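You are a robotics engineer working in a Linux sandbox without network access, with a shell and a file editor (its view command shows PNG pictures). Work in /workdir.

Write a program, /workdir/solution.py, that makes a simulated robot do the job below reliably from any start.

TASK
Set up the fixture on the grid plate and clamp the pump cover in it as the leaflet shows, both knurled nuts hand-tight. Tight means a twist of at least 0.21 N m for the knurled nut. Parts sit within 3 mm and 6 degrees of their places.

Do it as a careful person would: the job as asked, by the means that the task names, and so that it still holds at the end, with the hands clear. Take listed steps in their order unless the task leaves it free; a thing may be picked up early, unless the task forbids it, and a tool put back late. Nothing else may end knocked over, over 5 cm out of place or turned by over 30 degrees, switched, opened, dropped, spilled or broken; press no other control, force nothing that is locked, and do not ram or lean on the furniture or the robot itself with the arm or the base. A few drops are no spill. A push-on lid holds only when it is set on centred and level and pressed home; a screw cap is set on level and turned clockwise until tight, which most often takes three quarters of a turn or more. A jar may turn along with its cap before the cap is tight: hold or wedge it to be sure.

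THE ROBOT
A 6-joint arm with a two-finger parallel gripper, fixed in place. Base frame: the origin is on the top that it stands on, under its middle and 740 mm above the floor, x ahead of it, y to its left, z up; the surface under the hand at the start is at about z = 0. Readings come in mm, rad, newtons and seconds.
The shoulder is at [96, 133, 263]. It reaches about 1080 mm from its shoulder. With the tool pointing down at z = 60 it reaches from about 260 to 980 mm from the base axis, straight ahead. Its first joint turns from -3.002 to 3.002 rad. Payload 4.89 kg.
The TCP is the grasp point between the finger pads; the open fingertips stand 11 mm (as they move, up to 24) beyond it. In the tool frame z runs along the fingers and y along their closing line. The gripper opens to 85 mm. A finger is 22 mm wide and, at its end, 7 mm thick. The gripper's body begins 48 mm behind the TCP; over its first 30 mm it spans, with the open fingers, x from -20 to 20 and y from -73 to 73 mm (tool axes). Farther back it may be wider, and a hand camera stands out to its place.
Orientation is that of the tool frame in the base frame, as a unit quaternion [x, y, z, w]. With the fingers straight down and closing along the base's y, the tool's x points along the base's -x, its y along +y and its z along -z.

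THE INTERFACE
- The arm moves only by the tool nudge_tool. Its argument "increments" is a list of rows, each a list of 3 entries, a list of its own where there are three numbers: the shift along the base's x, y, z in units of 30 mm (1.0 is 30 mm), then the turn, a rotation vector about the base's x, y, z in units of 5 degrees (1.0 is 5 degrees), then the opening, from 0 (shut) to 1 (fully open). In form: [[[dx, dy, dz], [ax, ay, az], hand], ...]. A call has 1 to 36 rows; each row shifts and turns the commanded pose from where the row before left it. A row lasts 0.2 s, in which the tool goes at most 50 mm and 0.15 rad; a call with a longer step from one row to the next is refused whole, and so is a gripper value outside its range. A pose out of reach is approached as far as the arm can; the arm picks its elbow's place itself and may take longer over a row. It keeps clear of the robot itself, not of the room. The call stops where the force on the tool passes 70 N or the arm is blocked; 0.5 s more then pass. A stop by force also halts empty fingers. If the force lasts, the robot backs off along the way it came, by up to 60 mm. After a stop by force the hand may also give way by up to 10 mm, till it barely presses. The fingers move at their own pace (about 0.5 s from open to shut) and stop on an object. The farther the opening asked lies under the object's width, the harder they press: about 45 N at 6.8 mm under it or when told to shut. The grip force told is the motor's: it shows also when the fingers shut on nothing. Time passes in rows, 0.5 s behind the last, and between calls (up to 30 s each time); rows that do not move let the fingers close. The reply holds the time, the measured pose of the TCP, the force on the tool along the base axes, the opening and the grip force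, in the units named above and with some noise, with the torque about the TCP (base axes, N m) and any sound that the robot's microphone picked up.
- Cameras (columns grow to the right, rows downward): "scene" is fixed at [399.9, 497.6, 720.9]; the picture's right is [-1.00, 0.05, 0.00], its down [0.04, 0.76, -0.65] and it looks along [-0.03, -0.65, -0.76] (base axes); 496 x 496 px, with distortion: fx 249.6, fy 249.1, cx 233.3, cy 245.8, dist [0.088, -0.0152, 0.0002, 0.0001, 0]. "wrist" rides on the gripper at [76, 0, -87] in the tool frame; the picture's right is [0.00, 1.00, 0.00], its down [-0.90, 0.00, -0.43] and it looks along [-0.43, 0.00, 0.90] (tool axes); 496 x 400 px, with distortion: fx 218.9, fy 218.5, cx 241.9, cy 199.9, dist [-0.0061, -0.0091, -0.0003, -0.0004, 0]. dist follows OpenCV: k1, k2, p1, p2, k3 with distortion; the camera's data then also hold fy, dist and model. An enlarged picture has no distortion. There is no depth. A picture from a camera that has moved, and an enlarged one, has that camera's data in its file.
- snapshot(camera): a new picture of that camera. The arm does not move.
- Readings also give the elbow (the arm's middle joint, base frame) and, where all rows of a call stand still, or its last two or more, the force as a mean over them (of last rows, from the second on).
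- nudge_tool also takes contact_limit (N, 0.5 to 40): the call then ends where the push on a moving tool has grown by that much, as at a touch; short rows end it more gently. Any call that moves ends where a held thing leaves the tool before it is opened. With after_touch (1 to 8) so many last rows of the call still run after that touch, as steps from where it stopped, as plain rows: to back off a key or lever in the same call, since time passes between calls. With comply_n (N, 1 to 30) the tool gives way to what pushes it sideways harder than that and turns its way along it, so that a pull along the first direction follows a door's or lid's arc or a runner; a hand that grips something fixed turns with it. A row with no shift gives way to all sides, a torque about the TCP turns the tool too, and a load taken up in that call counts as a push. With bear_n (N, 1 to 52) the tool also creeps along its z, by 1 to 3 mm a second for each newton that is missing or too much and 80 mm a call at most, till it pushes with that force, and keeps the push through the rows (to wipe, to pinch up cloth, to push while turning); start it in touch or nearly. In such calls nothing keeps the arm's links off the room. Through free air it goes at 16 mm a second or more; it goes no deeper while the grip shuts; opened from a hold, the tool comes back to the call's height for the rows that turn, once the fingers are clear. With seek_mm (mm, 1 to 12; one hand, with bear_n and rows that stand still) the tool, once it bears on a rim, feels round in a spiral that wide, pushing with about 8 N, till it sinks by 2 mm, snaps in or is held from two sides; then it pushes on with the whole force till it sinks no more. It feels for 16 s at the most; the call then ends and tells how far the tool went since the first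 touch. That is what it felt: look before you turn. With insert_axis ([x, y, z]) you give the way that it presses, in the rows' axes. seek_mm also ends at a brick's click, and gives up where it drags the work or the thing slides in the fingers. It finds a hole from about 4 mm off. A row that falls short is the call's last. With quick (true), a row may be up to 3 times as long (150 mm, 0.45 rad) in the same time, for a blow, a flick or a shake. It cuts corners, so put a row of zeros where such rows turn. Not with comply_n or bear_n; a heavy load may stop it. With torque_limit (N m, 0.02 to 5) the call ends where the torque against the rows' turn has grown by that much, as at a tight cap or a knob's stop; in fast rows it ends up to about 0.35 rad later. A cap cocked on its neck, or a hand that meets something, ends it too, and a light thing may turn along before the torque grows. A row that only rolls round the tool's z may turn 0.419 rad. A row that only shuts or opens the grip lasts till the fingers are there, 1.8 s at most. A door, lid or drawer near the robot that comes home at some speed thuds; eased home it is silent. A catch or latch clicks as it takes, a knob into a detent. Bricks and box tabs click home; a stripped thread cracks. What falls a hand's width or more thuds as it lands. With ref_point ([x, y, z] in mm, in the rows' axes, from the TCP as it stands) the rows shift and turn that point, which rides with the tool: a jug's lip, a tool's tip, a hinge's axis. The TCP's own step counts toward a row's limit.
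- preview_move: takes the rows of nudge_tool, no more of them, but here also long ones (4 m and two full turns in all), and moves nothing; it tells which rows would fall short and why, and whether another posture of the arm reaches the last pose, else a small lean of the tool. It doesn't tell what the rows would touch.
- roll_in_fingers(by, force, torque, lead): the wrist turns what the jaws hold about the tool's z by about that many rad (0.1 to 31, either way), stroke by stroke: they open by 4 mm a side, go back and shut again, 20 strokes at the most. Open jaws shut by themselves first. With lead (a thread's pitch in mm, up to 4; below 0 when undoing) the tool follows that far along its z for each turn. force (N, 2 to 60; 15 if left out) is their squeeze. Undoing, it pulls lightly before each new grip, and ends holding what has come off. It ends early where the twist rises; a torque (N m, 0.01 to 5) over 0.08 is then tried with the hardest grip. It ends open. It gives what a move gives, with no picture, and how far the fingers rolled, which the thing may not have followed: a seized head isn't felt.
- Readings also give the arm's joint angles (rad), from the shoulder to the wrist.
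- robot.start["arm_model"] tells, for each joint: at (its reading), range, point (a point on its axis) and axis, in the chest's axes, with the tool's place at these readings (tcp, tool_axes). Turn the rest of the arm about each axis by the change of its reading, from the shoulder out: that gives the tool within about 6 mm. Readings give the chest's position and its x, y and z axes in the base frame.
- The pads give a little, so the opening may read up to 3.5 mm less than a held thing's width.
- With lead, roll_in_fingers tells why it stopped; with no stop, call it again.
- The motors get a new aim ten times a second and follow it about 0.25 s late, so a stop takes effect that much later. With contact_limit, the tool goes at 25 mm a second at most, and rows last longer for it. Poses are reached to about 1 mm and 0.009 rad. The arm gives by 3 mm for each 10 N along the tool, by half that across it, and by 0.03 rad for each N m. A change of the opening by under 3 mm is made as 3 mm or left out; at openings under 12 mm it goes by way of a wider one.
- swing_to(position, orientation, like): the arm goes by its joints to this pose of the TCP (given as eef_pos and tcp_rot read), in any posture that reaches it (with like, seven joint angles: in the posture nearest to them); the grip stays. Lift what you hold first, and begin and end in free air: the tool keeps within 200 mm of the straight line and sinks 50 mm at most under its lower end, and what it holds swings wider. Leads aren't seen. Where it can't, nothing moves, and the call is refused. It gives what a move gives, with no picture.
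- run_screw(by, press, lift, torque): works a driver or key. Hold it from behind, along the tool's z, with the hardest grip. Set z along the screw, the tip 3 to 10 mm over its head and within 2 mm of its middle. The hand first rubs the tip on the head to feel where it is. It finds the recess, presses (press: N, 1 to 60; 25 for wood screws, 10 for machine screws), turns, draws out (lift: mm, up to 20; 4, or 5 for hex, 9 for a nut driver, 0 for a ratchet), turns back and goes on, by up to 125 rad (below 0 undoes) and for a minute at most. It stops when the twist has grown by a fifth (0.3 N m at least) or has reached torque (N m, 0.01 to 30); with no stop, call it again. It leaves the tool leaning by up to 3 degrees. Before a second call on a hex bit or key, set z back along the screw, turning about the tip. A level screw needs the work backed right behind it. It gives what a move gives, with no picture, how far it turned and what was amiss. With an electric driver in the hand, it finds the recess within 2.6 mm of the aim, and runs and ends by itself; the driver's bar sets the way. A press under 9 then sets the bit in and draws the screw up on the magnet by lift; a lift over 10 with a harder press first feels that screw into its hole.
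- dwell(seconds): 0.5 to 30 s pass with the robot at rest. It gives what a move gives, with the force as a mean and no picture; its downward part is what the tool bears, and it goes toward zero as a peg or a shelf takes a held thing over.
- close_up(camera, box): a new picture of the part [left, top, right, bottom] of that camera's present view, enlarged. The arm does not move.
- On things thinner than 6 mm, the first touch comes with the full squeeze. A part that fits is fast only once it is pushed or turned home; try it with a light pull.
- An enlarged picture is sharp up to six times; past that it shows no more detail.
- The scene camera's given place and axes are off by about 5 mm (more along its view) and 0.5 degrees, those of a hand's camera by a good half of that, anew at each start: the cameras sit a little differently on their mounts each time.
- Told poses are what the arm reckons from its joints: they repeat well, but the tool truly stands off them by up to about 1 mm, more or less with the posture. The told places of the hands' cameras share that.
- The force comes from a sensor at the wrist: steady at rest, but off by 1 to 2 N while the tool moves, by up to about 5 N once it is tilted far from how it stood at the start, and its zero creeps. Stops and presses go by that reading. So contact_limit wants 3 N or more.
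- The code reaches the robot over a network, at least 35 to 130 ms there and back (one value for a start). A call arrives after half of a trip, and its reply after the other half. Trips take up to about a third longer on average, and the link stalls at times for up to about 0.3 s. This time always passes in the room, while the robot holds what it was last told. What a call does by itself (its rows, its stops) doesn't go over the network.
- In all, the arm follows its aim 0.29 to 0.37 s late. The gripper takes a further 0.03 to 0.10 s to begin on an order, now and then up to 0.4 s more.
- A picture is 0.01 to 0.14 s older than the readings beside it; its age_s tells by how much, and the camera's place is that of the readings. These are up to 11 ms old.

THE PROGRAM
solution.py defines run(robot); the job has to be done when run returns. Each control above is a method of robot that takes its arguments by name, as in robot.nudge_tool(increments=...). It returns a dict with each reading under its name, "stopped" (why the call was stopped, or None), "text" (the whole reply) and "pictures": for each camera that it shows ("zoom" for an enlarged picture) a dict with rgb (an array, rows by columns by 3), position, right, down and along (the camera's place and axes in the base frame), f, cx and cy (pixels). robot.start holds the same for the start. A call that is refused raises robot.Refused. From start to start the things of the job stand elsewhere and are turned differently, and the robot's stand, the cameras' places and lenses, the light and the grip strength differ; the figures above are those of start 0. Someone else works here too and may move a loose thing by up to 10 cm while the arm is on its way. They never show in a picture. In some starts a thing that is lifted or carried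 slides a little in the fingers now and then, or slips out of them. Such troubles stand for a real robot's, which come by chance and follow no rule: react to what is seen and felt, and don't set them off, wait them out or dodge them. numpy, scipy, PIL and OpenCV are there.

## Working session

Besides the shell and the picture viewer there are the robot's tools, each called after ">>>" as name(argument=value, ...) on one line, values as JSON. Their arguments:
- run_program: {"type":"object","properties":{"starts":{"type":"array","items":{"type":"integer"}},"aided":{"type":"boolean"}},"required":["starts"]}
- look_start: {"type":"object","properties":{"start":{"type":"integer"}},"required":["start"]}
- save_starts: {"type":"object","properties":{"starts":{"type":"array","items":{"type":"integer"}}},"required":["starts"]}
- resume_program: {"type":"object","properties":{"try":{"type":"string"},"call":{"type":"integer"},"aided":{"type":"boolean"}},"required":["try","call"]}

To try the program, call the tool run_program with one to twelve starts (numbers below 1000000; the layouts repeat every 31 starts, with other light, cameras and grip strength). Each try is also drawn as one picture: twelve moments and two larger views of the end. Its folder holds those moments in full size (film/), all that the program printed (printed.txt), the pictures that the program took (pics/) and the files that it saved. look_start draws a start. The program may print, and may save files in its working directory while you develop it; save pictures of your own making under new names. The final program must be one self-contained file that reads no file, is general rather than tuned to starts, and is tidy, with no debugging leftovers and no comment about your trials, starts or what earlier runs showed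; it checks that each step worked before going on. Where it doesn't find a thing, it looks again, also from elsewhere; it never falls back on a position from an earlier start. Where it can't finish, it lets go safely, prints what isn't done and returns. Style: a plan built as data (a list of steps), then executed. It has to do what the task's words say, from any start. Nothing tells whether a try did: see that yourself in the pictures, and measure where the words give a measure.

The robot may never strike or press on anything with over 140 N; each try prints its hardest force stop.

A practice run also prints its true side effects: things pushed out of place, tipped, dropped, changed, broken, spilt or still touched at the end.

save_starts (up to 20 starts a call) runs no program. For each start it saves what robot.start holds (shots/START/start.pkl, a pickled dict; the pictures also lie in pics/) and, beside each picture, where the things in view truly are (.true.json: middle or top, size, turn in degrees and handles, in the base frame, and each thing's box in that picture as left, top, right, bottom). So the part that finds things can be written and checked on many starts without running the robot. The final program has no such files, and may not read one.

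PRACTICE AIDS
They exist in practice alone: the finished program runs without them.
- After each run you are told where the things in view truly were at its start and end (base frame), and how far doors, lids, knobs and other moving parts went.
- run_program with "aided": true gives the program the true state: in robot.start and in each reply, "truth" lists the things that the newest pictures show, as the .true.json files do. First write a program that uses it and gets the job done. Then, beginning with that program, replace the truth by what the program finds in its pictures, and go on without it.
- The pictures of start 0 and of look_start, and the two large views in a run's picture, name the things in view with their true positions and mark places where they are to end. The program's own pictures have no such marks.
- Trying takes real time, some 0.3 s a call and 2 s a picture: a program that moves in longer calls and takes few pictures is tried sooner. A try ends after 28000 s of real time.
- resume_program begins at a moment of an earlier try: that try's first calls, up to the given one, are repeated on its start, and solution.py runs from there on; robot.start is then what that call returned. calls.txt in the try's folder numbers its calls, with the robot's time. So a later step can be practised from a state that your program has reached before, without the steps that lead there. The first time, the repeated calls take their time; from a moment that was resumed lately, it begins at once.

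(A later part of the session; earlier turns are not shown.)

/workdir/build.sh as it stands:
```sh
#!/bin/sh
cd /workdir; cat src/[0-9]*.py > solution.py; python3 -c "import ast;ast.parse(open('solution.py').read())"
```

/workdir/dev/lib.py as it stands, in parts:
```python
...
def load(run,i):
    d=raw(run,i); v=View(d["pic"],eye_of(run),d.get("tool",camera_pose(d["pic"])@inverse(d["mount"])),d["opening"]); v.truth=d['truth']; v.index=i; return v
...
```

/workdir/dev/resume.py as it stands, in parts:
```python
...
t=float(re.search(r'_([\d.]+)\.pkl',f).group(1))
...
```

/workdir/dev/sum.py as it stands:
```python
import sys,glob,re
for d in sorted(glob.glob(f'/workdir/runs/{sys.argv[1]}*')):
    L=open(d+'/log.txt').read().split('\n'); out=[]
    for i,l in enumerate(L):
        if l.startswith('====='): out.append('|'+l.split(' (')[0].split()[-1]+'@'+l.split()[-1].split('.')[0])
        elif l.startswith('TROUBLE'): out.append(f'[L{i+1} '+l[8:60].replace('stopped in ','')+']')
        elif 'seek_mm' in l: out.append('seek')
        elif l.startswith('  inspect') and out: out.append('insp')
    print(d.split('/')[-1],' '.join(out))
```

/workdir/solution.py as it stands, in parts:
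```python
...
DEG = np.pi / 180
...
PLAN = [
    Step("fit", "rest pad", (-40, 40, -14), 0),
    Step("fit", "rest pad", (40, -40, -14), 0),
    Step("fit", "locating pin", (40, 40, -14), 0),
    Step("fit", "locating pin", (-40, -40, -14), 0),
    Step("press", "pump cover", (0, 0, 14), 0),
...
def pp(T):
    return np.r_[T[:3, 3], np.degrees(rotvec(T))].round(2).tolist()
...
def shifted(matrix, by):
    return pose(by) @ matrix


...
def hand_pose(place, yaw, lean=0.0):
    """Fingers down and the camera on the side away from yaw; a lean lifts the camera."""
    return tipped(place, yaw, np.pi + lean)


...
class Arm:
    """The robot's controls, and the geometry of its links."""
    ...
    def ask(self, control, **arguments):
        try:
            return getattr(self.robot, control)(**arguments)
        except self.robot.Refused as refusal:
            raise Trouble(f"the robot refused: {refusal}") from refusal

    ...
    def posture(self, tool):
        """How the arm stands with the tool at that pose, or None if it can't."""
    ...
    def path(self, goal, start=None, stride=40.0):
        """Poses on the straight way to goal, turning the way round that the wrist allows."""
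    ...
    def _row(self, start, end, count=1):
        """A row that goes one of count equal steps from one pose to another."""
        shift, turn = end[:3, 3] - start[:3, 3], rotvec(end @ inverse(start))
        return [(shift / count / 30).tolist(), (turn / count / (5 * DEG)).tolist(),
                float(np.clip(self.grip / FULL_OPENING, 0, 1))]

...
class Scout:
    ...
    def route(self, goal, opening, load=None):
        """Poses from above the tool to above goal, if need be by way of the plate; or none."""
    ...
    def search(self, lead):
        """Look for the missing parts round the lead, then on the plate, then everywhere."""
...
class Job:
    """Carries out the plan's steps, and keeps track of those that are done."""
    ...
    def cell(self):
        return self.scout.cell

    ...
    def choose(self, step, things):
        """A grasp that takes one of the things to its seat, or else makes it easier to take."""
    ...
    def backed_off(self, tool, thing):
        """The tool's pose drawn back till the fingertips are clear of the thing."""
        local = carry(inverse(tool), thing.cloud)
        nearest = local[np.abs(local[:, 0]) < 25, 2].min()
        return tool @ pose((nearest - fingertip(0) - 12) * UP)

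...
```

>>> run_program(starts=[13,15,16,17,18,19,20])

```text
start 13: the program ran to its end; ended at 782 s after 361 calls; force stops 0; side effects: none; picture: runs/038_start13/film.png
truly, at the start (base frame, mm): rest pad middle [891.0, -175.0, 14.0], turned -125.0 degrees; rest pad middle [810.0, -501.0, 14.0], turned 143.0 degrees; locating pin middle [942.0, -340.0, 20.0], turned -91.0 degrees; locating pin middle [528.0, -513.0, 20.0], turned 136.0 degrees; heel post middle [709.0, -539.0, 26.0], turned -58.0 degrees; heel post middle [825.0, -271.0, 26.0], turned -124.0 degrees; datum ball middle [862.0, -490.0, 25.0], turned -5.0 degrees; pump cover middle [366.0, -63.0, 17.0], turned 95.0 degrees; clamp strap middle [526.0, 143.0, 6.0], turned 161.0 degrees; thick washer middle [753.0, -216.0, 17.0], turned 135.0 degrees; clamp strap middle [740.0, -104.0, 6.0], turned 160.0 degrees; thick washer middle [718.0, -180.0, 17.0], turned 135.0 degrees; knurled nut middle [645.0, -72.0, 9.0], turned -42.0 degrees; knurled nut middle [603.0, 72.0, 9.0], turned -77.0 degrees; leaflet middle [332.0, -351.0, 133.0], turned 124.0 degrees
truly, at the end (base frame, mm): rest pad middle [566.0, -155.0, 22.0], turned -136.0 degrees; locating pin middle [622.0, -212.0, 28.0], turned -98.0 degrees; locating pin middle [509.0, -212.0, 28.0], turned 158.0 degrees; heel post middle [481.0, -127.0, 34.0], turned 8.0 degrees; heel post middle [651.0, -297.0, 34.0], turned -67.0 degrees; datum ball middle [509.0, -99.0, 33.0], turned -82.0 degrees; pump cover middle [566.0, -211.0, 53.0], turned 135.0 degrees; clamp strap middle [626.0, -272.0, 56.0], turned -45.0 degrees; clamp strap middle [505.0, -150.0, 56.0], turned 135.0 degrees; thick washer middle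 [622.0, -268.0, 65.0], turned 120.0 degrees; knurled nut middle [622.0, -269.0, 77.0], turned -55.0 degrees; knurled nut middle [509.0, -156.0, 77.0], turned -115.0 degrees; leaflet middle [332.0, -351.0, 133.0], turned 124.0 degrees
The fixture is set up and the cover is clamped.

start 15: the program ran to its end; ended at 930 s after 452 calls; force stops 0; side effects: none; picture: runs/038_start15/film.png
truly, at the start (base frame, mm): rest pad middle [758.0, -316.0, 14.0], turned -62.0 degrees; rest pad middle [743.0, -448.0, 14.0], turned 102.0 degrees; locating pin middle [636.0, -473.0, 20.0], turned 122.0 degrees; locating pin middle [920.0, -134.0, 20.0], turned -120.0 degrees; heel post middle [879.0, -115.0, 26.0], turned 27.0 degrees; heel post middle [658.0, -394.0, 26.0], turned 5.0 degrees; datum ball middle [817.0, -220.0, 25.0], turned 168.0 degrees; pump cover middle [604.0, 189.0, 17.0], turned 142.0 degrees; clamp strap middle [465.0, 24.0, 6.0], turned -134.0 degrees; thick washer middle [824.0, -145.0, 17.0], turned 135.0 degrees; clamp strap middle [869.0, 5.0, 6.0], turned 110.0 degrees; knurled nut middle [594.0, -322.0, 9.0], turned -175.0 degrees; knurled nut middle [693.0, 6.0, 9.0], turned -34.0 degrees
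truly, at the end (base frame, mm): rest pad middle [636.0, -85.0, 22.0], turned 70.0 degrees; locating pin middle [580.0, -141.0, 28.0], turned 135.0 degrees; locating pin middle [693.0, -141.0, 28.0], turned -129.0 degrees; heel post middle [552.0, -56.0, 34.0], turned 64.0 degrees; heel post middle [721.0, -226.0, 34.0], turned -35.0 degrees; datum ball middle [580.0, -28.0, 33.0], turned -114.0 degrees; pump cover middle [636.0, -141.0, 53.0], turned 135.0 degrees; clamp strap middle [576.0, -81.0, 56.0], turned 135.0 degrees; clamp strap middle [697.0, -203.0, 56.0], turned -45.0 degrees; thick washer middle [693.0, -198.0, 65.0], turned 116.0 degrees; knurled nut middle [580.0, -85.0, 77.0], turned -149.0 degrees; knurled nut middle [693.0, -198.0, 77.0], turned -58.0 degrees; leaflet middle [390.0, -321.0, 133.0], turned 136.0 degrees
rest pad: stopped in row 6: the held thing left the tool; the commanded pose is now the measured one
The fixture is set up and the cover is clamped.

start 16: the program ran to its end; ended at 238 s after 253 calls; force stops 0; side effects: none; picture: runs/038_start16/film.png
truly, at the start (base frame, mm): rest pad middle [339.0, -830.0, 14.0], turned -74.0 degrees; rest pad middle [198.0, -667.0, 14.0], turned -29.0 degrees; locating pin middle [298.0, -756.0, 20.0], turned 34.0 degrees; locating pin middle [380.0, -617.0, 20.0], turned 57.0 degrees; heel post middle [381.0, -905.0, 26.0], turned -57.0 degrees; heel post middle [324.0, -676.0, 26.0], turned -39.0 degrees; datum ball middle [142.0, -618.0, 25.0], turned -111.0 degrees; pump cover middle [-66.0, -338.0, 17.0], turned -44.0 degrees; clamp strap middle [207.0, -307.0, 6.0], turned 48.0 degrees; thick washer middle [435.0, -534.0, 17.0], turned 135.0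 degrees; clamp strap middle [284.0, -173.0, 6.0], turned -21.0 degrees; thick washer middle [400.0, -499.0, 17.0], turned 135.0 degrees; knurled nut middle [501.0, -397.0, 9.0], turned 78.0 degrees; knurled nut middle [322.0, -427.0, 9.0], turned 156.0 degrees; leaflet middle [85.0, -782.0, 133.0], turned 132.0 degrees
truly, at the end (base frame, mm): rest pad middle [247.0, -474.0, 22.0], turned -46.0 degrees; rest pad middle [247.0, -587.0, 22.0], turned 12.0 degrees; locating pin middle [304.0, -531.0, 28.0], turned 29.0 degrees; locating pin middle [191.0, -530.0, 28.0], turned 36.0 degrees; heel post middle [381.0, -905.0, 26.0], turned -57.0 degrees; heel post middle [324.0, -676.0, 26.0], turned -39.0 degrees; datum ball middle [142.0, -618.0, 25.0], turned -111.0 degrees; clamp strap middle [207.0, -307.0, 6.0], turned 48.0 degrees; thick washer middle [435.0, -534.0, 17.0], turned 135.0 degrees; clamp strap middle [284.0, -173.0, 6.0], turned -21.0 degrees; thick washer middle [400.0, -499.0, 17.0], turned 135.0 degrees; knurled nut middle [501.0, -397.0, 9.0], turned 78.0 degrees; knurled nut middle [322.0, -427.0, 9.0], turned 156.0 degrees; leaflet middle [85.0, -782.0, 133.0], turned 132.0 degrees
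pump cover: there is no free way to it
pump cover: there is no free way to it
pump cover: there is no free way to it
pump cover: there is no free way to it
pump cover: there is no free way to it
pump cover: there is no free way to it
pump cover: there is no free way to it
pump cover: there is no free way to it
Stopped: the pump cover gives too much trouble
Not done: press the pump cover at (0, 0)
Not done: fit the heel post at (-120, 0)
Not done: fit the heel post at (120, 0)
Not done: fit the clamp strap at (-86, 0)
Not done: fit the clamp strap at (86, 0)
Not done: fit the thick washer at (-80, 0)
Not done: fit the thick washer at (80, 0)
Not done: screw the knurled nut at (-80, 0)
Not done: screw the knurled nut at (80, 0)
Not done: fit the datum ball at (120, -40)

start 17: the program ran to its end; ended at 898 s after 431 calls; force stops 0; side effects: none; picture: runs/038_start17/film.png
truly, at the start (base frame, mm): rest pad middle [368.0, -823.0, 14.0], turned -162.0 degrees; rest pad middle [574.0, -505.0, 14.0], turned -50.0 degrees; locating pin middle [256.0, -559.0, 20.0], turned 129.0 degrees; locating pin middle [580.0, -567.0, 20.0], turned 23.0 degrees; heel post middle [474.0, -602.0, 26.0], turned -51.0 degrees; heel post middle [233.0, -481.0, 26.0], turned 21.0 degrees; datum ball middle [493.0, -751.0, 25.0], turned 45.0 degrees; pump cover middle [312.0, -106.0, 17.0], turned 113.0 degrees; clamp strap middle [533.0, -245.0, 6.0], turned -140.0 degrees; thick washer middle [480.0, -535.0, 17.0], turned 90.0 degrees; clamp strap middle [545.0, -380.0, 6.0], turned 170.0 degrees; thick washer middle [480.0, -485.0, 17.0], turned 90.0 degrees; knurled nut middle [467.0, -142.0, 9.0], turned -87.0 degrees; knurled nut middle [547.0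, -435.0, 9.0], turned -83.0 degrees; leaflet middle [66.0, -509.0, 133.0], turned 101.0 degrees
truly, at the end (base frame, mm): rest pad middle [390.0, -360.0, 22.0], turned -150.0 degrees; locating pin middle [310.0, -360.0, 28.0], turned 135.0 degrees; locating pin middle [390.0, -439.0, 28.0], turned 11.0 degrees; heel post middle [350.0, -520.0, 34.0], turned -55.0 degrees; heel post middle [350.0, -280.0, 34.0], turned 101.0 degrees; datum ball middle [390.0, -280.0, 33.0], turned 105.0 degrees; pump cover middle [350.0, -399.0, 53.0], turned 90.0 degrees; clamp strap middle [351.0, -313.0, 56.0], turned 90.0 degrees; clamp strap middle [350.0, -485.0, 56.0], turned -90.0 degrees; thick washer middle [350.0, -480.0, 65.0], turned 79.0 degrees; knurled nut middle [350.0, -320.0, 77.0], turned -112.0 degrees; knurled nut middle [350.0, -480.0, 77.0], turned -76.0 degrees; leaflet middle [66.0, -509.0, 133.0], turned 101.0 degrees
heel post: stopped in row 4: the held thing left the tool; the commanded pose is now the measured one
The fixture is set up and the cover is clamped.

start 18: the program ran to its end; ended at 779 s after 362 calls; force stops 0; side effects: none; picture: runs/038_start18/film.png
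truly, at the start (base frame, mm): rest pad middle [708.0, -200.0, 14.0], turned -9.0 degrees; rest pad middle [646.0, -479.0, 14.0], turned 165.0 degrees; locating pin middle [582.0, -460.0, 20.0], turned 44.0 degrees; locating pin middle [653.0, -422.0, 20.0], turned -168.0 degrees; heel post middle [711.0, -250.0, 26.0], turned 73.0 degrees; heel post middle [910.0, -337.0, 26.0], turned 91.0 degrees; datum ball middle [770.0, -200.0, 25.0], turned 39.0 degrees; pump cover middle [441.0, -181.0, 17.0], turned -100.0 degrees; clamp strap middle [265.0, -173.0, 6.0], turned -11.0 degrees; thick washer middle [634.0, -220.0, 17.0], turned -179.0 degrees; clamp strap middle [119.0, -291.0, 6.0], turned -87.0 degrees; thick washer middle [585.0, -220.0, 17.0], turned 180.0 degrees; knurled nut middle [741.0, -134.0, 9.0], turned -2.0 degrees; knurled nut middle [353.0, -459.0, 9.0], turned -108.0 degrees; leaflet middle [393.0, -612.0, 133.0], turned -177.0 degrees
truly, at the end (base frame, mm): rest pad middle [460.0, -310.0, 22.0], turned -63.0 degrees; locating pin middle [460.0, -390.0, 28.0], turned 89.0 degrees; locating pin middle [540.0, -310.0, 28.0], turned -171.0 degrees; heel post middle [620.0, -350.0, 34.0], turned 69.0 degrees; heel post middle [380.0, -350.0, 34.0], turned 17.0 degrees; datum ball middle [380.0, -310.0, 33.0], turned 2.0 degrees; pump cover middle [501.0, -350.0, 53.0], turned -180.0 degrees; clamp strap middle [585.0, -350.0, 56.0], turned 0.0 degrees; clamp strap middle [415.0, -350.0, 56.0], turned -180.0 degrees; thick washer middle [580.0, -350.0, 65.0], turned 170.0 degrees; knurled nut middle [420.0, -350.0, 77.0], turned -43.0 degrees; knurled nut middle [580.0, -350.0, 77.0], turned -85.0 degrees; leaflet middle [393.0, -612.0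, 133.0], turned -177.0 degrees
The fixture is set up and the cover is clamped.

start 19: the program ran to its end; ended at 862 s after 418 calls; force stops 0; side effects: none; picture: runs/038_start19/film.png
truly, at the start (base frame, mm): rest pad middle [817.0, -250.0, 14.0], turned -164.0 degrees; rest pad middle [954.0, -387.0, 14.0], turned 62.0 degrees; locating pin middle [1006.0, -320.0, 20.0], turned -47.0 degrees; locating pin middle [798.0, -470.0, 20.0], turned -49.0 degrees; heel post middle [658.0, -327.0, 26.0], turned -52.0 degrees; heel post middle [741.0, -511.0, 26.0], turned 119.0 degrees; datum ball middle [737.0, -32.0, 25.0], turned 97.0 degrees; pump cover middle [434.0, -28.0, 17.0], turned -72.0 degrees; clamp strap middle [460.0, 103.0, 6.0], turned 130.0 degrees; thick washer middle [824.0, -145.0, 17.0], turned 135.0 degrees; clamp strap middle [563.0, 89.0, 6.0], turned -42.0 degrees; thick washer middle [788.0, -110.0, 17.0], turned 135.0 degrees; knurled nut middle [691.0, 38.0, 9.0], turned 129.0 degrees; knurled nut middle [561.0, 174.0, 9.0], turned -145.0 degrees; leaflet middle [382.0, -306.0, 133.0], turned 133.0 degrees
truly, at the end (base frame, mm): rest pad middle [636.0, -85.0, 22.0], turned 66.0 degrees; locating pin middle [693.0, -141.0, 28.0], turned -70.0 degrees; locating pin middle [580.0, -141.0, 28.0], turned -33.0 degrees; heel post middle [721.0, -226.0, 34.0], turned -86.0 degrees; heel post middle [552.0, -56.0, 34.0], turned -116.0 degrees; datum ball middle [580.0, -28.0, 33.0], turned 146.0 degrees; pump cover middle [637.0, -141.0, 53.0], turned -45.0 degrees; clamp strap middle [575.0, -80.0, 56.0], turned 135.0 degrees; clamp strap middle [697.0, -202.0, 56.0], turned -45.0 degrees; thick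 washer middle [693.0, -198.0, 65.0], turned 116.0 degrees; knurled nut middle [693.0, -198.0, 77.0], turned 121.0 degrees; knurled nut middle [580.0, -85.0, 77.0], turned 178.0 degrees; leaflet middle [382.0, -306.0, 133.0], turned 133.0 degrees
heel post: stopped in row 23: the held thing left the tool; the commanded pose is now the measured one
The fixture is set up and the cover is clamped.

start 20: the program ran to its end; ended at 854 s after 400 calls; force stops 0; side effects: none; picture: runs/038_start20/film.png
truly, at the start (base frame, mm): rest pad middle [684.0, -547.0, 14.0], turned 98.0 degrees; rest pad middle [1001.0, -231.0, 14.0], turned -134.0 degrees; locating pin middle [587.0, -441.0, 20.0], turned -165.0 degrees; locating pin middle [647.0, -33.0, 20.0], turned -8.0 degrees; heel post middle [792.0, -268.0, 26.0], turned 44.0 degrees; heel post middle [630.0, -328.0, 26.0], turned 106.0 degrees; datum ball middle [698.0, -333.0, 25.0], turned 173.0 degrees; pump cover middle [366.0, -11.0, 17.0], turned 54.0 degrees; clamp strap middle [714.0, 73.0, 6.0], turned 63.0 degrees; thick washer middle [788.0, -180.0, 17.0], turned 135.0 degrees; clamp strap middle [589.0, 218.0, 6.0], turned 120.0 degrees; thick washer middle [753.0, -145.0, 17.0], turned 135.0 degrees; knurled nut middle [834.0, -96.0, 9.0], turned 145.0 degrees; knurled nut middle [507.0, -2.0, 9.0], turned -88.0 degrees; leaflet middle [357.0, -293.0, 133.0], turned 137.0 degrees
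truly, at the end (base frame, mm): rest pad middle [601.0, -120.0, 22.0], turned -142.0 degrees; locating pin middle [658.0, -177.0, 28.0], turned 177.0 degrees; locating pin middle [545.0, -177.0, 28.0], turned -11.0 degrees; heel post middle [516.0, -92.0, 34.0], turned 37.0 degrees; heel post middle [686.0, -261.0, 34.0], turned 50.0 degrees; datum ball middle [545.0, -64.0, 33.0], turned -107.0 degrees; pump cover middle [601.0, -177.0, 53.0], turned -45.0 degrees; clamp strap middle [662.0, -237.0, 56.0], turned -45.0 degrees; clamp strap middle [541.0, -116.0, 56.0], turned 135.0 degrees; thick washer middle [658.0, -233.0, 65.0], turned 120.0 degrees; knurled nut middle [658.0, -233.0, 77.0], turned 146.0 degrees; knurled nut middle [544.0, -120.0, 77.0], turned -113.0 degrees; leaflet middle [357.0, -293.0, 133.0], turned 137.0 degrees
pump cover: it is not where it was last seen
knurled nut: it has jammed on its way in
The fixture is set up and the cover is clamped.
```

```bash
cd /workdir; python3 dev/sum.py 038 | cut -c1-420; grep -n -m1 -A4 "===== pump" runs/038_start16/log.txt | cut -c1-200; grep "preview" runs/038_start16/calls.txt | tail -2 | cut -c1-300; grep -n -B14 -A22 "TROUBLE it has jammed" runs/038_start20/log.txt | cut -c1-260
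```

```text
038_start13 |pad@104 |pad@127 |pin@148 |pin@173 |cover@196 |post@224 |post@244 |strap@271 |strap@302 |washer@326 |washer@347 |nut@367 seek |nut@559 seek |ball@746
038_start15 |pad@123 |pad@145 [L91 row 6: the held thing left the tool; the ] insp |pad@178 insp |pad@214 |pin@237 |pin@263 |cover@285 |post@314 |post@340 |strap@364 |strap@392 |washer@414 |washer@435 |nut@455 seek seek |nut@667 insp |nut@697 seek |ball@895
038_start16 |pad@122 |pad@142 |pin@165 |pin@188 |cover@212 [L141 there is no free way to it] |cover@217 [L153 there is no free way to it] |cover@220 [L164 there is no free way to it] |cover@223 [L175 there is no free way to it] |cover@225 [L186 there is no free way to it] |cover@228 [L197 there is no free way to it] |cover@231 [L208 there is no free way to it] |cover@234 [L219 there is no free way to it]
038_start17 |pad@112 |pad@134 |pin@158 |pin@179 |cover@201 |post@233 [L170 row 4: the held thing left the tool; the ] insp |post@268 |post@289 insp |post@325 |strap@347 |strap@370 |washer@395 |washer@414 |nut@436 seek seek |nut@656 seek |ball@861
038_start18 |pad@112 |pad@133 |pin@153 |pin@175 |cover@198 |post@224 |post@247 |strap@276 |strap@303 |washer@327 |washer@349 |nut@368 seek |nut@557 seek |ball@743
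038_start19 |pad@100 |pad@123 |pin@147 |pin@174 |cover@197 |post@225 |post@247 [L195 row 23: the held thing left the tool; the] insp insp |post@295 insp |post@331 |strap@353 |strap@375 |washer@396 |washer@417 |nut@435 seek |nut@643 seek |ball@831
038_start20 |pad@100 |pad@123 |pin@145 |pin@167 |cover@192 [L139 it is not where it was last seen] insp |cover@217 |post@246 |post@270 |strap@294 |strap@318 |washer@342 |washer@364 |nut@383 seek [L315 it has jammed on its way in] insp |nut@444 seek |nut@627 seek |ball@818
138:===== pump cover (0, 0, 14) 212.4
139-      mem 300 cpu 23.94
140-grasp pump cover 38.93 lean 0.0 tip [0.0, 0.0, 16.7] open 56.0 [247.77, -530.38, 35.36] 0.0
141-TROUBLE there is no free way to it
142-      >  214.3 [305.1, -531.0, 83.8] [0.0, 0.3, -0.1] 36.8  ['mean force: [-0.07, 0.2, 0.01]']
248 235.2 s preview_move
250 236.2 s preview_move
301-      >  388.9 [832.2, -96.2, 103.3] [0.2, 0.5, -0.6] 45.6  
302-      >  390.3 [833.4, -96.4, 54.7] [-0.4, 0.1, 0.0] 45.6  
303-locate knurled nut 77 0.84 [-0.13, 0.2, 0.37]
304-      > {'contact_limit': 6} 392.4 [832.4, -95.6, 27.5] [-0.1, 0.4, -0.3] 45.6  
305-      >  393.8 [832.3, -95.5, 27.3] [-0.3, 0.4, -0.2] 30.4  ['mean force: [-0.24, 0.44, -0.27]']
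306-locate knurled nut 78 0.71 [-0.7, 0.81, -0.14]
307-      >  395.2 [832.2, -95.7, 39.2] [0.2, 0.0, -1.9] 30.4  
308-      >  398.6 [657.2, -233.4, 126.2] [0.3, 0.5, -1.6] 30.4  
309-in hand 79 0.73 was 0.72 [0.0, 0.0, 0.0] [0.0, 0.0, -0.0]
310-      > {'contact_limit': 8} 400.2 [657.4, -233.4, 106.7] [-0.2, 0.0, -0.8] 30.4  
311-      > {'contact_limit': 8} 402.1 [657.0, -234.0, 103.2] [-0.2, 0.0, 0.3] 30.4 stopped in row 5: the force on the tool changed by as much as was asked 
312-      > {'bear_n': 12, 'seek_mm': 4, 'insert_axis': [0, 0, -1]} 419.5 [657.1, -233.5, 101.6] [-3.1, -11.1, 7.8] 30.4  ['mean force: [0.71, -0.66, 6.67]', 'the tool went since the first touch: [0.0, 0.4, -1.2]']
313-depth [-0.22, 0.4, 6.54] end 7.5
314-      > {'contact_limit': 20} 421.0 [657.4, -233.3, 101.8] [1.5, 0.0, -0.4] 30.4 stopped in row 5: the force on the tool changed by as much as was asked 
315:TROUBLE it has jammed on its way in
316-      >  422.2 [657.4, -233.5, 101.9] [0.1, 0.1, -0.4] 38.4  ['mean force: [0.26, 0.3, -0.51]']
317-      >  423.9 [657.2, -232.3, 152.2] [-0.1, 0.0, -0.6] 38.4  
318-      mem 330 cpu 28.82
319-      >  426.5 [660.0, -243.4, 287.6] [0.1, 0.2, -0.5] 85.2  
320-      >  430.5 [664.7, -226.8, 287.4] [-0.4, 0.1, -0.5] 85.2  
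321-sighting knurled nut 0.88 [657.94, -233.7, 83.11] 3.76 True
322-      >  434.3 [657.7, -232.7, 182.4] [0.0, 0.0, 0.1] 85.2  
323-      >  438.3 [659.5, -234.6, 181.9] [-0.5, 0.6, -0.5] 85.2  
324-  inspect 82 [('nut', 0.52, 44), ('nut', 0.53, 179), ('nut', 0.84, 0)]
325-      >  444.0 [629.9, -185.3, 221.8] [0.4, -0.2, -0.6] 85.2  
326-locate pump cover 84 0.9 [0.17, 0.22, -0.17]
327-locate thick washer 84 0.98 [-0.08, 0.68, -0.03]
328-===== knurled nut (-80, 0, 46) 444.0
329-      mem 333 cpu 34.64
330-grasp knurled nut 38.96 lean 0.38 tip [-0.0, -0.0, 4.55] open 45.5 [657.15, -233.55, 67.26] 0.0
331-      >  447.8 [657.4, -233.7, 130.2] [0.3, 0.5, -0.3] 45.2  
332-locate knurled nut 85 0.88 [-0.28, 0.28, -0.04]
333-      > {'contact_limit': 6} 449.9 [656.7, -233.5, 103.6] [-0.1, -0.2, -0.3] 45.2  
334-      >  451.3 [657.2, -233.7, 103.9] [4.3, -3.3, -0.5] 31.6  ['mean force: [2.79, -2.07, -0.19]']
335-locate knurled nut 86 0.76 [0.06, -0.22, -0.16]
336-      > {'contact_limit': 8} 452.9 [657.2, -233.7, 103.9] [1.1, -0.4, 0.0] 31.6 stopped in row 3: the force on the tool changed by as much as was asked 
337-      > {'bear_n': 12, 'seek_mm': 4, 'insert_axis': [0, 0, -1]} 458.7 [657.2, -233.9, 103.6] [0.5, 0.7, 0.7] 31.6 stopped in row 2: it sank and bears again, or is held from two sides ['mean force: [0.12, -0.55, 7.64]', 'the tool went since the first touch:
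```

View /workdir/runs/038_start16/film.png

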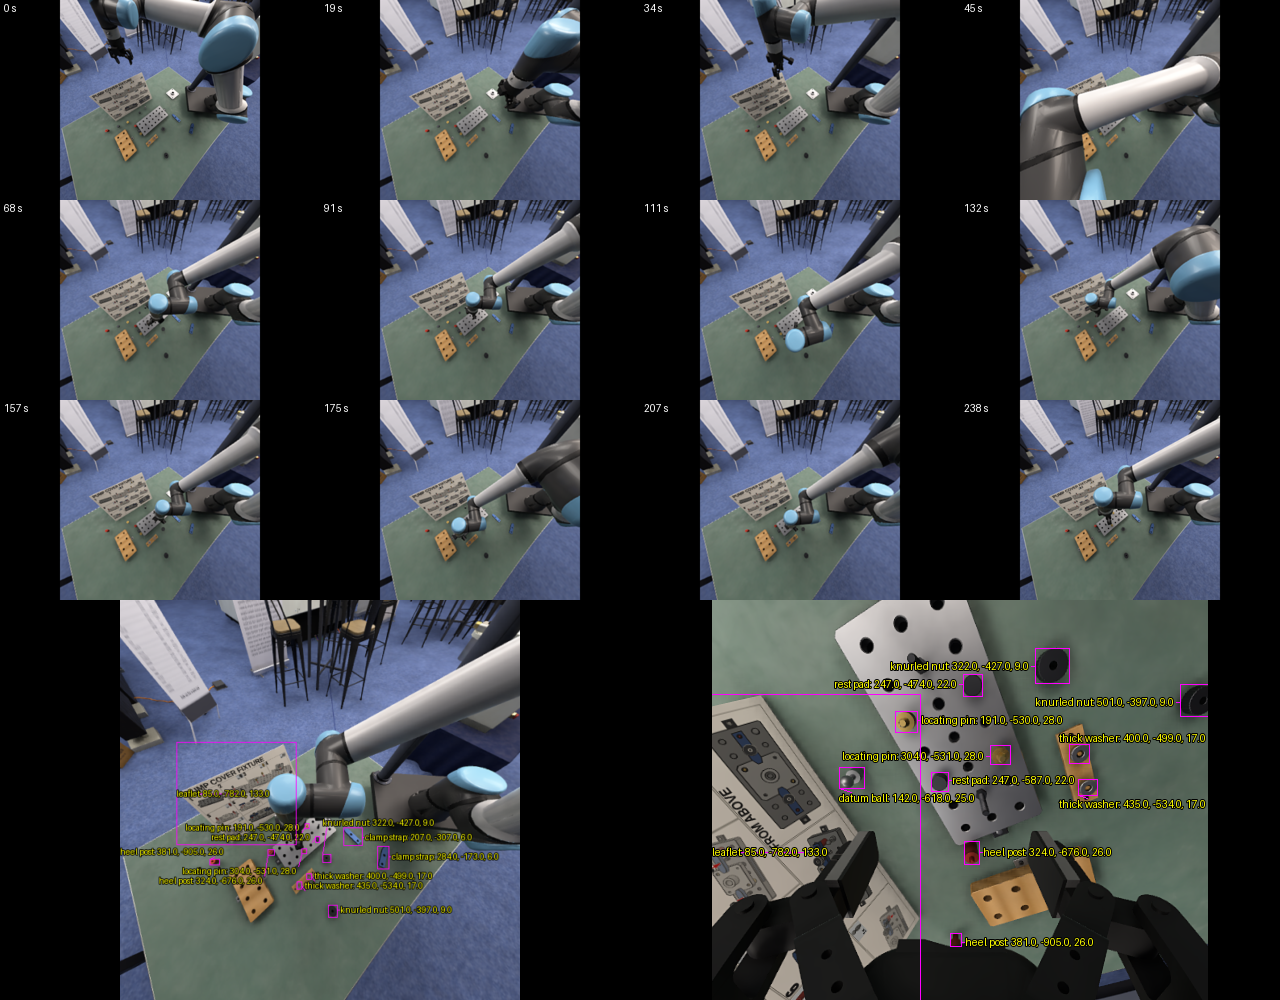

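```bash
cd /workdir && sh build.sh; python3 dev/resume.py 038_start16 stateA_00212.4.pkl; cat >> solution.py <<'EOF'

_ask = Arm.ask
def _a(self, control, **k):
    r = _ask(self, control, **k)
    if control == 'preview_move': print(len(k['increments']), r['text'][:700])
    return r
Arm.ask = _a
def _w(self):
    step = PLAN[4]
    thing = [t for t in self.cell.things if t.name == step.kind][0]
    g = self.choose(step, [thing]); tool = self.backed_off(thing.at @ g.hold, thing)
    print(pp(thing.at), pp(tool), self.arm.posture(tool)[:2], self.arm.state['joint angles'], self.arm.posture(self.arm.at)[:2])
    print(len(self.scout.route(tool, g.opening)))
Job.work = _w
EOF
python3 -c "
import pickle,glob,json
for f in sorted(glob.glob('/workdir/runs/038_start16/pics/*scene*.json'))[:1]: print(json.load(open(f))['position'])"
```

```text
call 202
[398.4, -500.2, 720.4]
```

>>> resume_program(try="038_start16", call=202)

```text
start 16: the program ran to its end; ended at 216 s after 4 calls; force stops 0; side effects: none; picture: runs/039_start16/film.png
truly, at the start (base frame, mm): rest pad middle [339.0, -830.0, 14.0], turned -74.0 degrees; rest pad middle [198.0, -667.0, 14.0], turned -29.0 degrees; locating pin middle [298.0, -756.0, 20.0], turned 34.0 degrees; locating pin middle [380.0, -617.0, 20.0], turned 57.0 degrees; heel post middle [381.0, -905.0, 26.0], turned -57.0 degrees; heel post middle [324.0, -676.0, 26.0], turned -39.0 degrees; datum ball middle [142.0, -618.0, 25.0], turned -111.0 degrees; pump cover middle [-66.0, -338.0, 17.0], turned -44.0 degrees; clamp strap middle [207.0, -307.0, 6.0], turned 48.0 degrees; thick washer middle [435.0, -534.0, 17.0], turned 135.0 degrees; clamp strap middle [284.0, -173.0, 6.0], turned -21.0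 degrees; thick washer middle [400.0, -499.0, 17.0], turned 135.0 degrees; knurled nut middle [501.0, -397.0, 9.0], turned 78.0 degrees; knurled nut middle [322.0, -427.0, 9.0], turned 156.0 degrees; leaflet middle [85.0, -782.0, 133.0], turned 132.0 degrees
truly, at the end (base frame, mm): rest pad middle [247.0, -474.0, 22.0], turned -46.0 degrees; rest pad middle [247.0, -587.0, 22.0], turned 12.0 degrees; locating pin middle [304.0, -531.0, 28.0], turned 29.0 degrees; locating pin middle [191.0, -530.0, 28.0], turned 36.0 degrees; heel post middle [381.0, -905.0, 26.0], turned -57.0 degrees; heel post middle [324.0, -676.0, 26.0], turned -39.0 degrees; datum ball middle [142.0, -618.0, 25.0], turned -111.0 degrees; pump cover middle [-66.0, -338.0, 17.0], turned -44.0 degrees; thick washer middle [435.0, -534.0, 17.0], turned 135.0 degrees; clamp strap middle [284.0, -173.0, 6.0], turned -21.0 degrees; thick washer middle [400.0, -499.0, 17.0], turned 135.0 degrees; knurled nut middle [501.0, -397.0, 9.0], turned 78.0 degrees; knurled nut middle [322.0, -427.0, 9.0], turned 156.0 degrees; leaflet middle [85.0, -782.0, 133.0], turned 132.0 degrees
[-65.04, -337.42, -0.64, -0.0, -0.0, 135.85] [-65.04, -337.42, 69.7, -178.63, 22.18, -0.0] (np.float64(-2.306719961655311), np.float64(1.081923377228168)) [-1.368, 0.541, 0.0, 1.908, 2.449, 1.574, -0.578] (np.float64(-1.3676927377575252), np.float64(-0.5773399968850215))
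23 would fall short: row 15, 16, 17, 18, 19, 20, 21 (row 15: the arm would meet the robot's body; short by 21.0 mm and 0.122 rad; no clear posture reaches the last pose from here)
26 would fall short: row 18, 19, 20, 21, 22, 23, 24 (row 18: the arm would meet the robot's body; short by 18.0 mm and 0.087 rad; no clear posture reaches the last pose from here)
0
Not done: press the pump cover at (0, 0)
Not done: fit the heel post at (-120, 0)
Not done: fit the heel post at (120, 0)
Not done: fit the clamp strap at (-86, 0)
Not done: fit the clamp strap at (86, 0)
Not done: fit the thick washer at (-80, 0)
Not done: fit the thick washer at (80, 0)
Not done: screw the knurled nut at (-80, 0)
Not done: screw the knurled nut at (80, 0)
Not done: fit the datum ball at (120, -40)
```

```bash
cd /workdir && sh build.sh; python3 dev/resume.py 038_start16 stateA_00212.4.pkl; cat >> solution.py <<'EOF'

import re
def _w(self):
    arm = self.arm
    R = np.arange(520, 219, -20)
    print('R', R.tolist())
    for b in (-135, -110, -95, -80, -60, -30, 0, 40):
      for z in (40, 105, 160, 260):
        line = []
        for dy in (0, 90, -90):
            P = [hand_pose((r * np.cos(b * DEG), r * np.sin(b * DEG), z), (b + dy) * DEG) for r in R]
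            mid = arm.path(shifted(P[0], (0, 0, 0)), stride=150)
            arc = [hand_pose((560 * np.cos(a), 560 * np.sin(a), 260), a) for a in np.linspace(-60 * DEG, b * DEG, 5)]
            poses = arc + P
            rows = [arm._row(a, c) for a, c in zip([arm.at] + poses, poses)]
            t = arm.ask('preview_move', increments=rows)['text']
            m = re.search(r'row ([\d, ]+) \(', t)
            bad = {int(x) - 6 for x in m.group(1).split(',')} if m else set()
            line.append(''.join('#' if i in bad else '.' for i in range(-1, len(R))) + ('B' if 'body' in t else ' '))
        print('%4d %3d' % (b, z), *line)
    raise SystemExit
Job.work = _w
EOF
```

```text
call 202
```

>>> resume_program(try="038_start16", call=202)

```text
start 16: the program ran to its end; ended at 223 s after 96 calls; force stops 0; side effects: none; picture: runs/040_start16/film.png
truly, at the start (base frame, mm): rest pad middle [339.0, -830.0, 14.0], turned -74.0 degrees; rest pad middle [198.0, -667.0, 14.0], turned -29.0 degrees; locating pin middle [298.0, -756.0, 20.0], turned 34.0 degrees; locating pin middle [380.0, -617.0, 20.0], turned 57.0 degrees; heel post middle [381.0, -905.0, 26.0], turned -57.0 degrees; heel post middle [324.0, -676.0, 26.0], turned -39.0 degrees; datum ball middle [142.0, -618.0, 25.0], turned -111.0 degrees; pump cover middle [-66.0, -338.0, 17.0], turned -44.0 degrees; clamp strap middle [207.0, -307.0, 6.0], turned 48.0 degrees; thick washer middle [435.0, -534.0, 17.0], turned 135.0 degrees; clamp strap middle [284.0, -173.0, 6.0], turned -21.0 degrees; thick washer middle [400.0, -499.0, 17.0], turned 135.0 degrees; knurled nut middle [501.0, -397.0, 9.0], turned 78.0 degrees; knurled nut middle [322.0, -427.0, 9.0], turned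 156.0 degrees; leaflet middle [85.0, -782.0, 133.0], turned 132.0 degrees
truly, at the end (base frame, mm): rest pad middle [247.0, -474.0, 22.0], turned -46.0 degrees; rest pad middle [247.0, -587.0, 22.0], turned 12.0 degrees; locating pin middle [304.0, -531.0, 28.0], turned 29.0 degrees; locating pin middle [191.0, -530.0, 28.0], turned 36.0 degrees; heel post middle [381.0, -905.0, 26.0], turned -57.0 degrees; heel post middle [324.0, -676.0, 26.0], turned -39.0 degrees; datum ball middle [142.0, -618.0, 25.0], turned -111.0 degrees; thick washer middle [435.0, -534.0, 17.0], turned 135.0 degrees; clamp strap middle [284.0, -173.0, 6.0], turned -21.0 degrees; thick washer middle [400.0, -499.0, 17.0], turned 135.0 degrees; knurled nut middle [501.0, -397.0, 9.0], turned 78.0 degrees; knurled nut middle [322.0, -427.0, 9.0], turned 156.0 degrees; leaflet middle [85.0, -782.0, 133.0], turned 132.0 degrees
R [520, 500, 480, 460, 440, 420, 400, 380, 360, 340, 320, 300, 280, 260, 240, 220]
-135  40 #################B #################B #################B
-135 105 #################B #################B #################B
-135 160 #################B #################B #################B
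-135 260 #################B #################B #################B
-110  40 #################B #################B #################B
-110 105 #################B #################B #################B
-110 160 #################B #################B #################B
-110 260 #################B #################B #################B
 -95  40 #################B #################B #################B
 -95 105 #################B #################B #################B
 -95 160 #################B #################B #################B
 -95 260 #################B #################B #################B
 -80  40 ........#########B ........#########B ........#########B
 -80 105 .......##########B .......##########B .......##########B
 -80 160 .......##########B .......##########B .......##########B
 -80 260 .......##########B .......##########B .......##########B
 -60  40 ............#####B ............#####B ............#####B
 -60 105 .............####B .............####B .............####B
 -60 160 ................#B ................#B ................#B
 -60 260 .................  .................  ................. 
 -30  40 ...........######B ...........######B ...........######B
 -30 105 ............#####B ............#####B ............#####B
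 -30 160 ..............###B ..............###B ..............###B
 -30 260 ................#B ................#B ................#B
   0  40 ...........######B ...........######B ...........######B
   0 105 ...........######B ...........######B ...........######B
   0 160 ..............###B ..............###B ..............###B
   0 260 ...............##B ................#B ................#B
  40  40 ...........######B ...........######B ...........######B
  40 105 ............#####B ............#####B ............#####B
  40 160 ...............##B ...............##B ...............##B
  40 260 .................  ................#B ................#B
```

```bash
cd /workdir && ls runs/038_start16/film | head -20 | tr '\n' ' '; python3 - <<'EOF'
import glob,cv2,numpy as np
f=sorted(glob.glob('/workdir/runs/038_start16/film/*'))
ims=[cv2.imread(x) for x in (f[0],f[2])]
print([i.shape for i in ims])
cv2.imwrite('/workdir/dev/m.png',cv2.resize(np.hstack([i[:496,:496] for i in ims]),None,fx=1.2,fy=1.2,interpolation=cv2.INTER_CUBIC))
EOF
grep -c preview runs/038_start16/calls.txt; sed -n 1,30p runs/038_start16/log.txt | cut -c1-90
```

```text
00_0s.png 01_19s.png 02_34s.png 03_45s.png 04_68s.png 05_91s.png 06_111s.png 07_132s.png 08_157s.png 09_175s.png 10_207s.png 11_238s.png [(400, 640, 3), (400, 640, 3)]
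100
      >  1.1 [-76.6, -772.1, 399.9] [0.0, -0.2, -0.2] 85.2  
      >  6.6 [558.3, -132.4, 413.8] [-0.3, -0.2, -0.2] 85.2  
      >  10.1 [364.3, -546.1, 355.1] [0.1, 0.7, 0.4] 85.2  
grid 0.85 [247.14, -528.82, 22.0, 0.0, 0.0, 135.0]
      >  15.6 [1.7, -262.0, 349.3] [-1.1, -2.8, -0.3] 85.2  
      >  18.6 [186.2, -360.2, 353.9] [-0.1, -0.2, -0.2] 85.2  
      >  21.0 [388.1, -195.4, 352.7] [-0.4, 0.1, 0.2] 85.2  
      >  23.4 [651.1, -251.1, 353.7] [-0.2, -0.3, -0.2] 85.2  
      >  25.8 [499.4, -467.2, 353.4] [0.1, -0.1, 0.2] 85.2  
      >  29.1 [275.2, -605.8, 353.7] [0.2, 0.7, -0.1] 85.2  
      >  31.5 [10.3, -640.4, 352.5] [0.6, 0.0, -0.2] 85.2  
      >  36.7 [-150.7, -812.9, 357.4] [-0.2, -1.3, 0.4] 85.2  
      >  39.1 [96.8, -839.1, 356.2] [-0.5, -1.4, 0.6] 85.2  
      >  42.4 [338.0, -793.3, 357.2] [0.0, -0.3, 0.3] 85.2  
      >  44.8 [560.0, -674.5, 357.0] [0.4, -0.8, 0.1] 85.2  
      >  47.2 [734.4, -501.1, 356.8] [0.4, 0.7, 0.3] 85.2  
leaflet [159.14, -720.82, 0.0, 0.0, 0.0, 132.0] 1.0
      >  55.1 [219.9, -498.3, 183.2] [-0.3, 0.3, 0.3] 85.2  
      >  58.7 [218.5, -556.8, 183.0] [-0.1, 0.2, 0.2] 85.2  
      >  60.7 [341.8, -433.6, 166.0] [-0.2, 0.3, 0.4] 85.2  
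      >  64.3 [275.0, -559.4, 182.7] [-0.1, 0.8, -0.1] 85.2  
      >  67.9 [276.2, -500.2, 184.2] [0.3, 0.1, 0.3] 85.2  
      >  70.8 [153.7, -624.0, 166.0] [0.0, 0.0, 0.2] 85.2  
      >  75.9 [218.8, -529.8, 105.1] [-0.1, -0.2, -0.1] 0.0  
      >  76.9 [218.9, -528.9, 85.9] [0.0, 0.3, 0.4] 0.0  
      >  77.8 [219.1, -529.2, 58.8] [0.0, 0.5, 0.4] 0.0  
      > {'contact_limit': 5} 80.8 [218.9, -528.9, 45.7] [0.1, 0.1, 0.8] 0.0 stopped in row
      >  81.9 [218.8, -528.6, 106.1] [-0.5, 0.2, 0.1] 0.0  
calibrated [247.77, -530.38, 21.36, 0.0, 0.0, 134.98] 0.99 [0.69, 2.0, -1.51, 0.22, -0.32,
label [0.43, 21.35]
```

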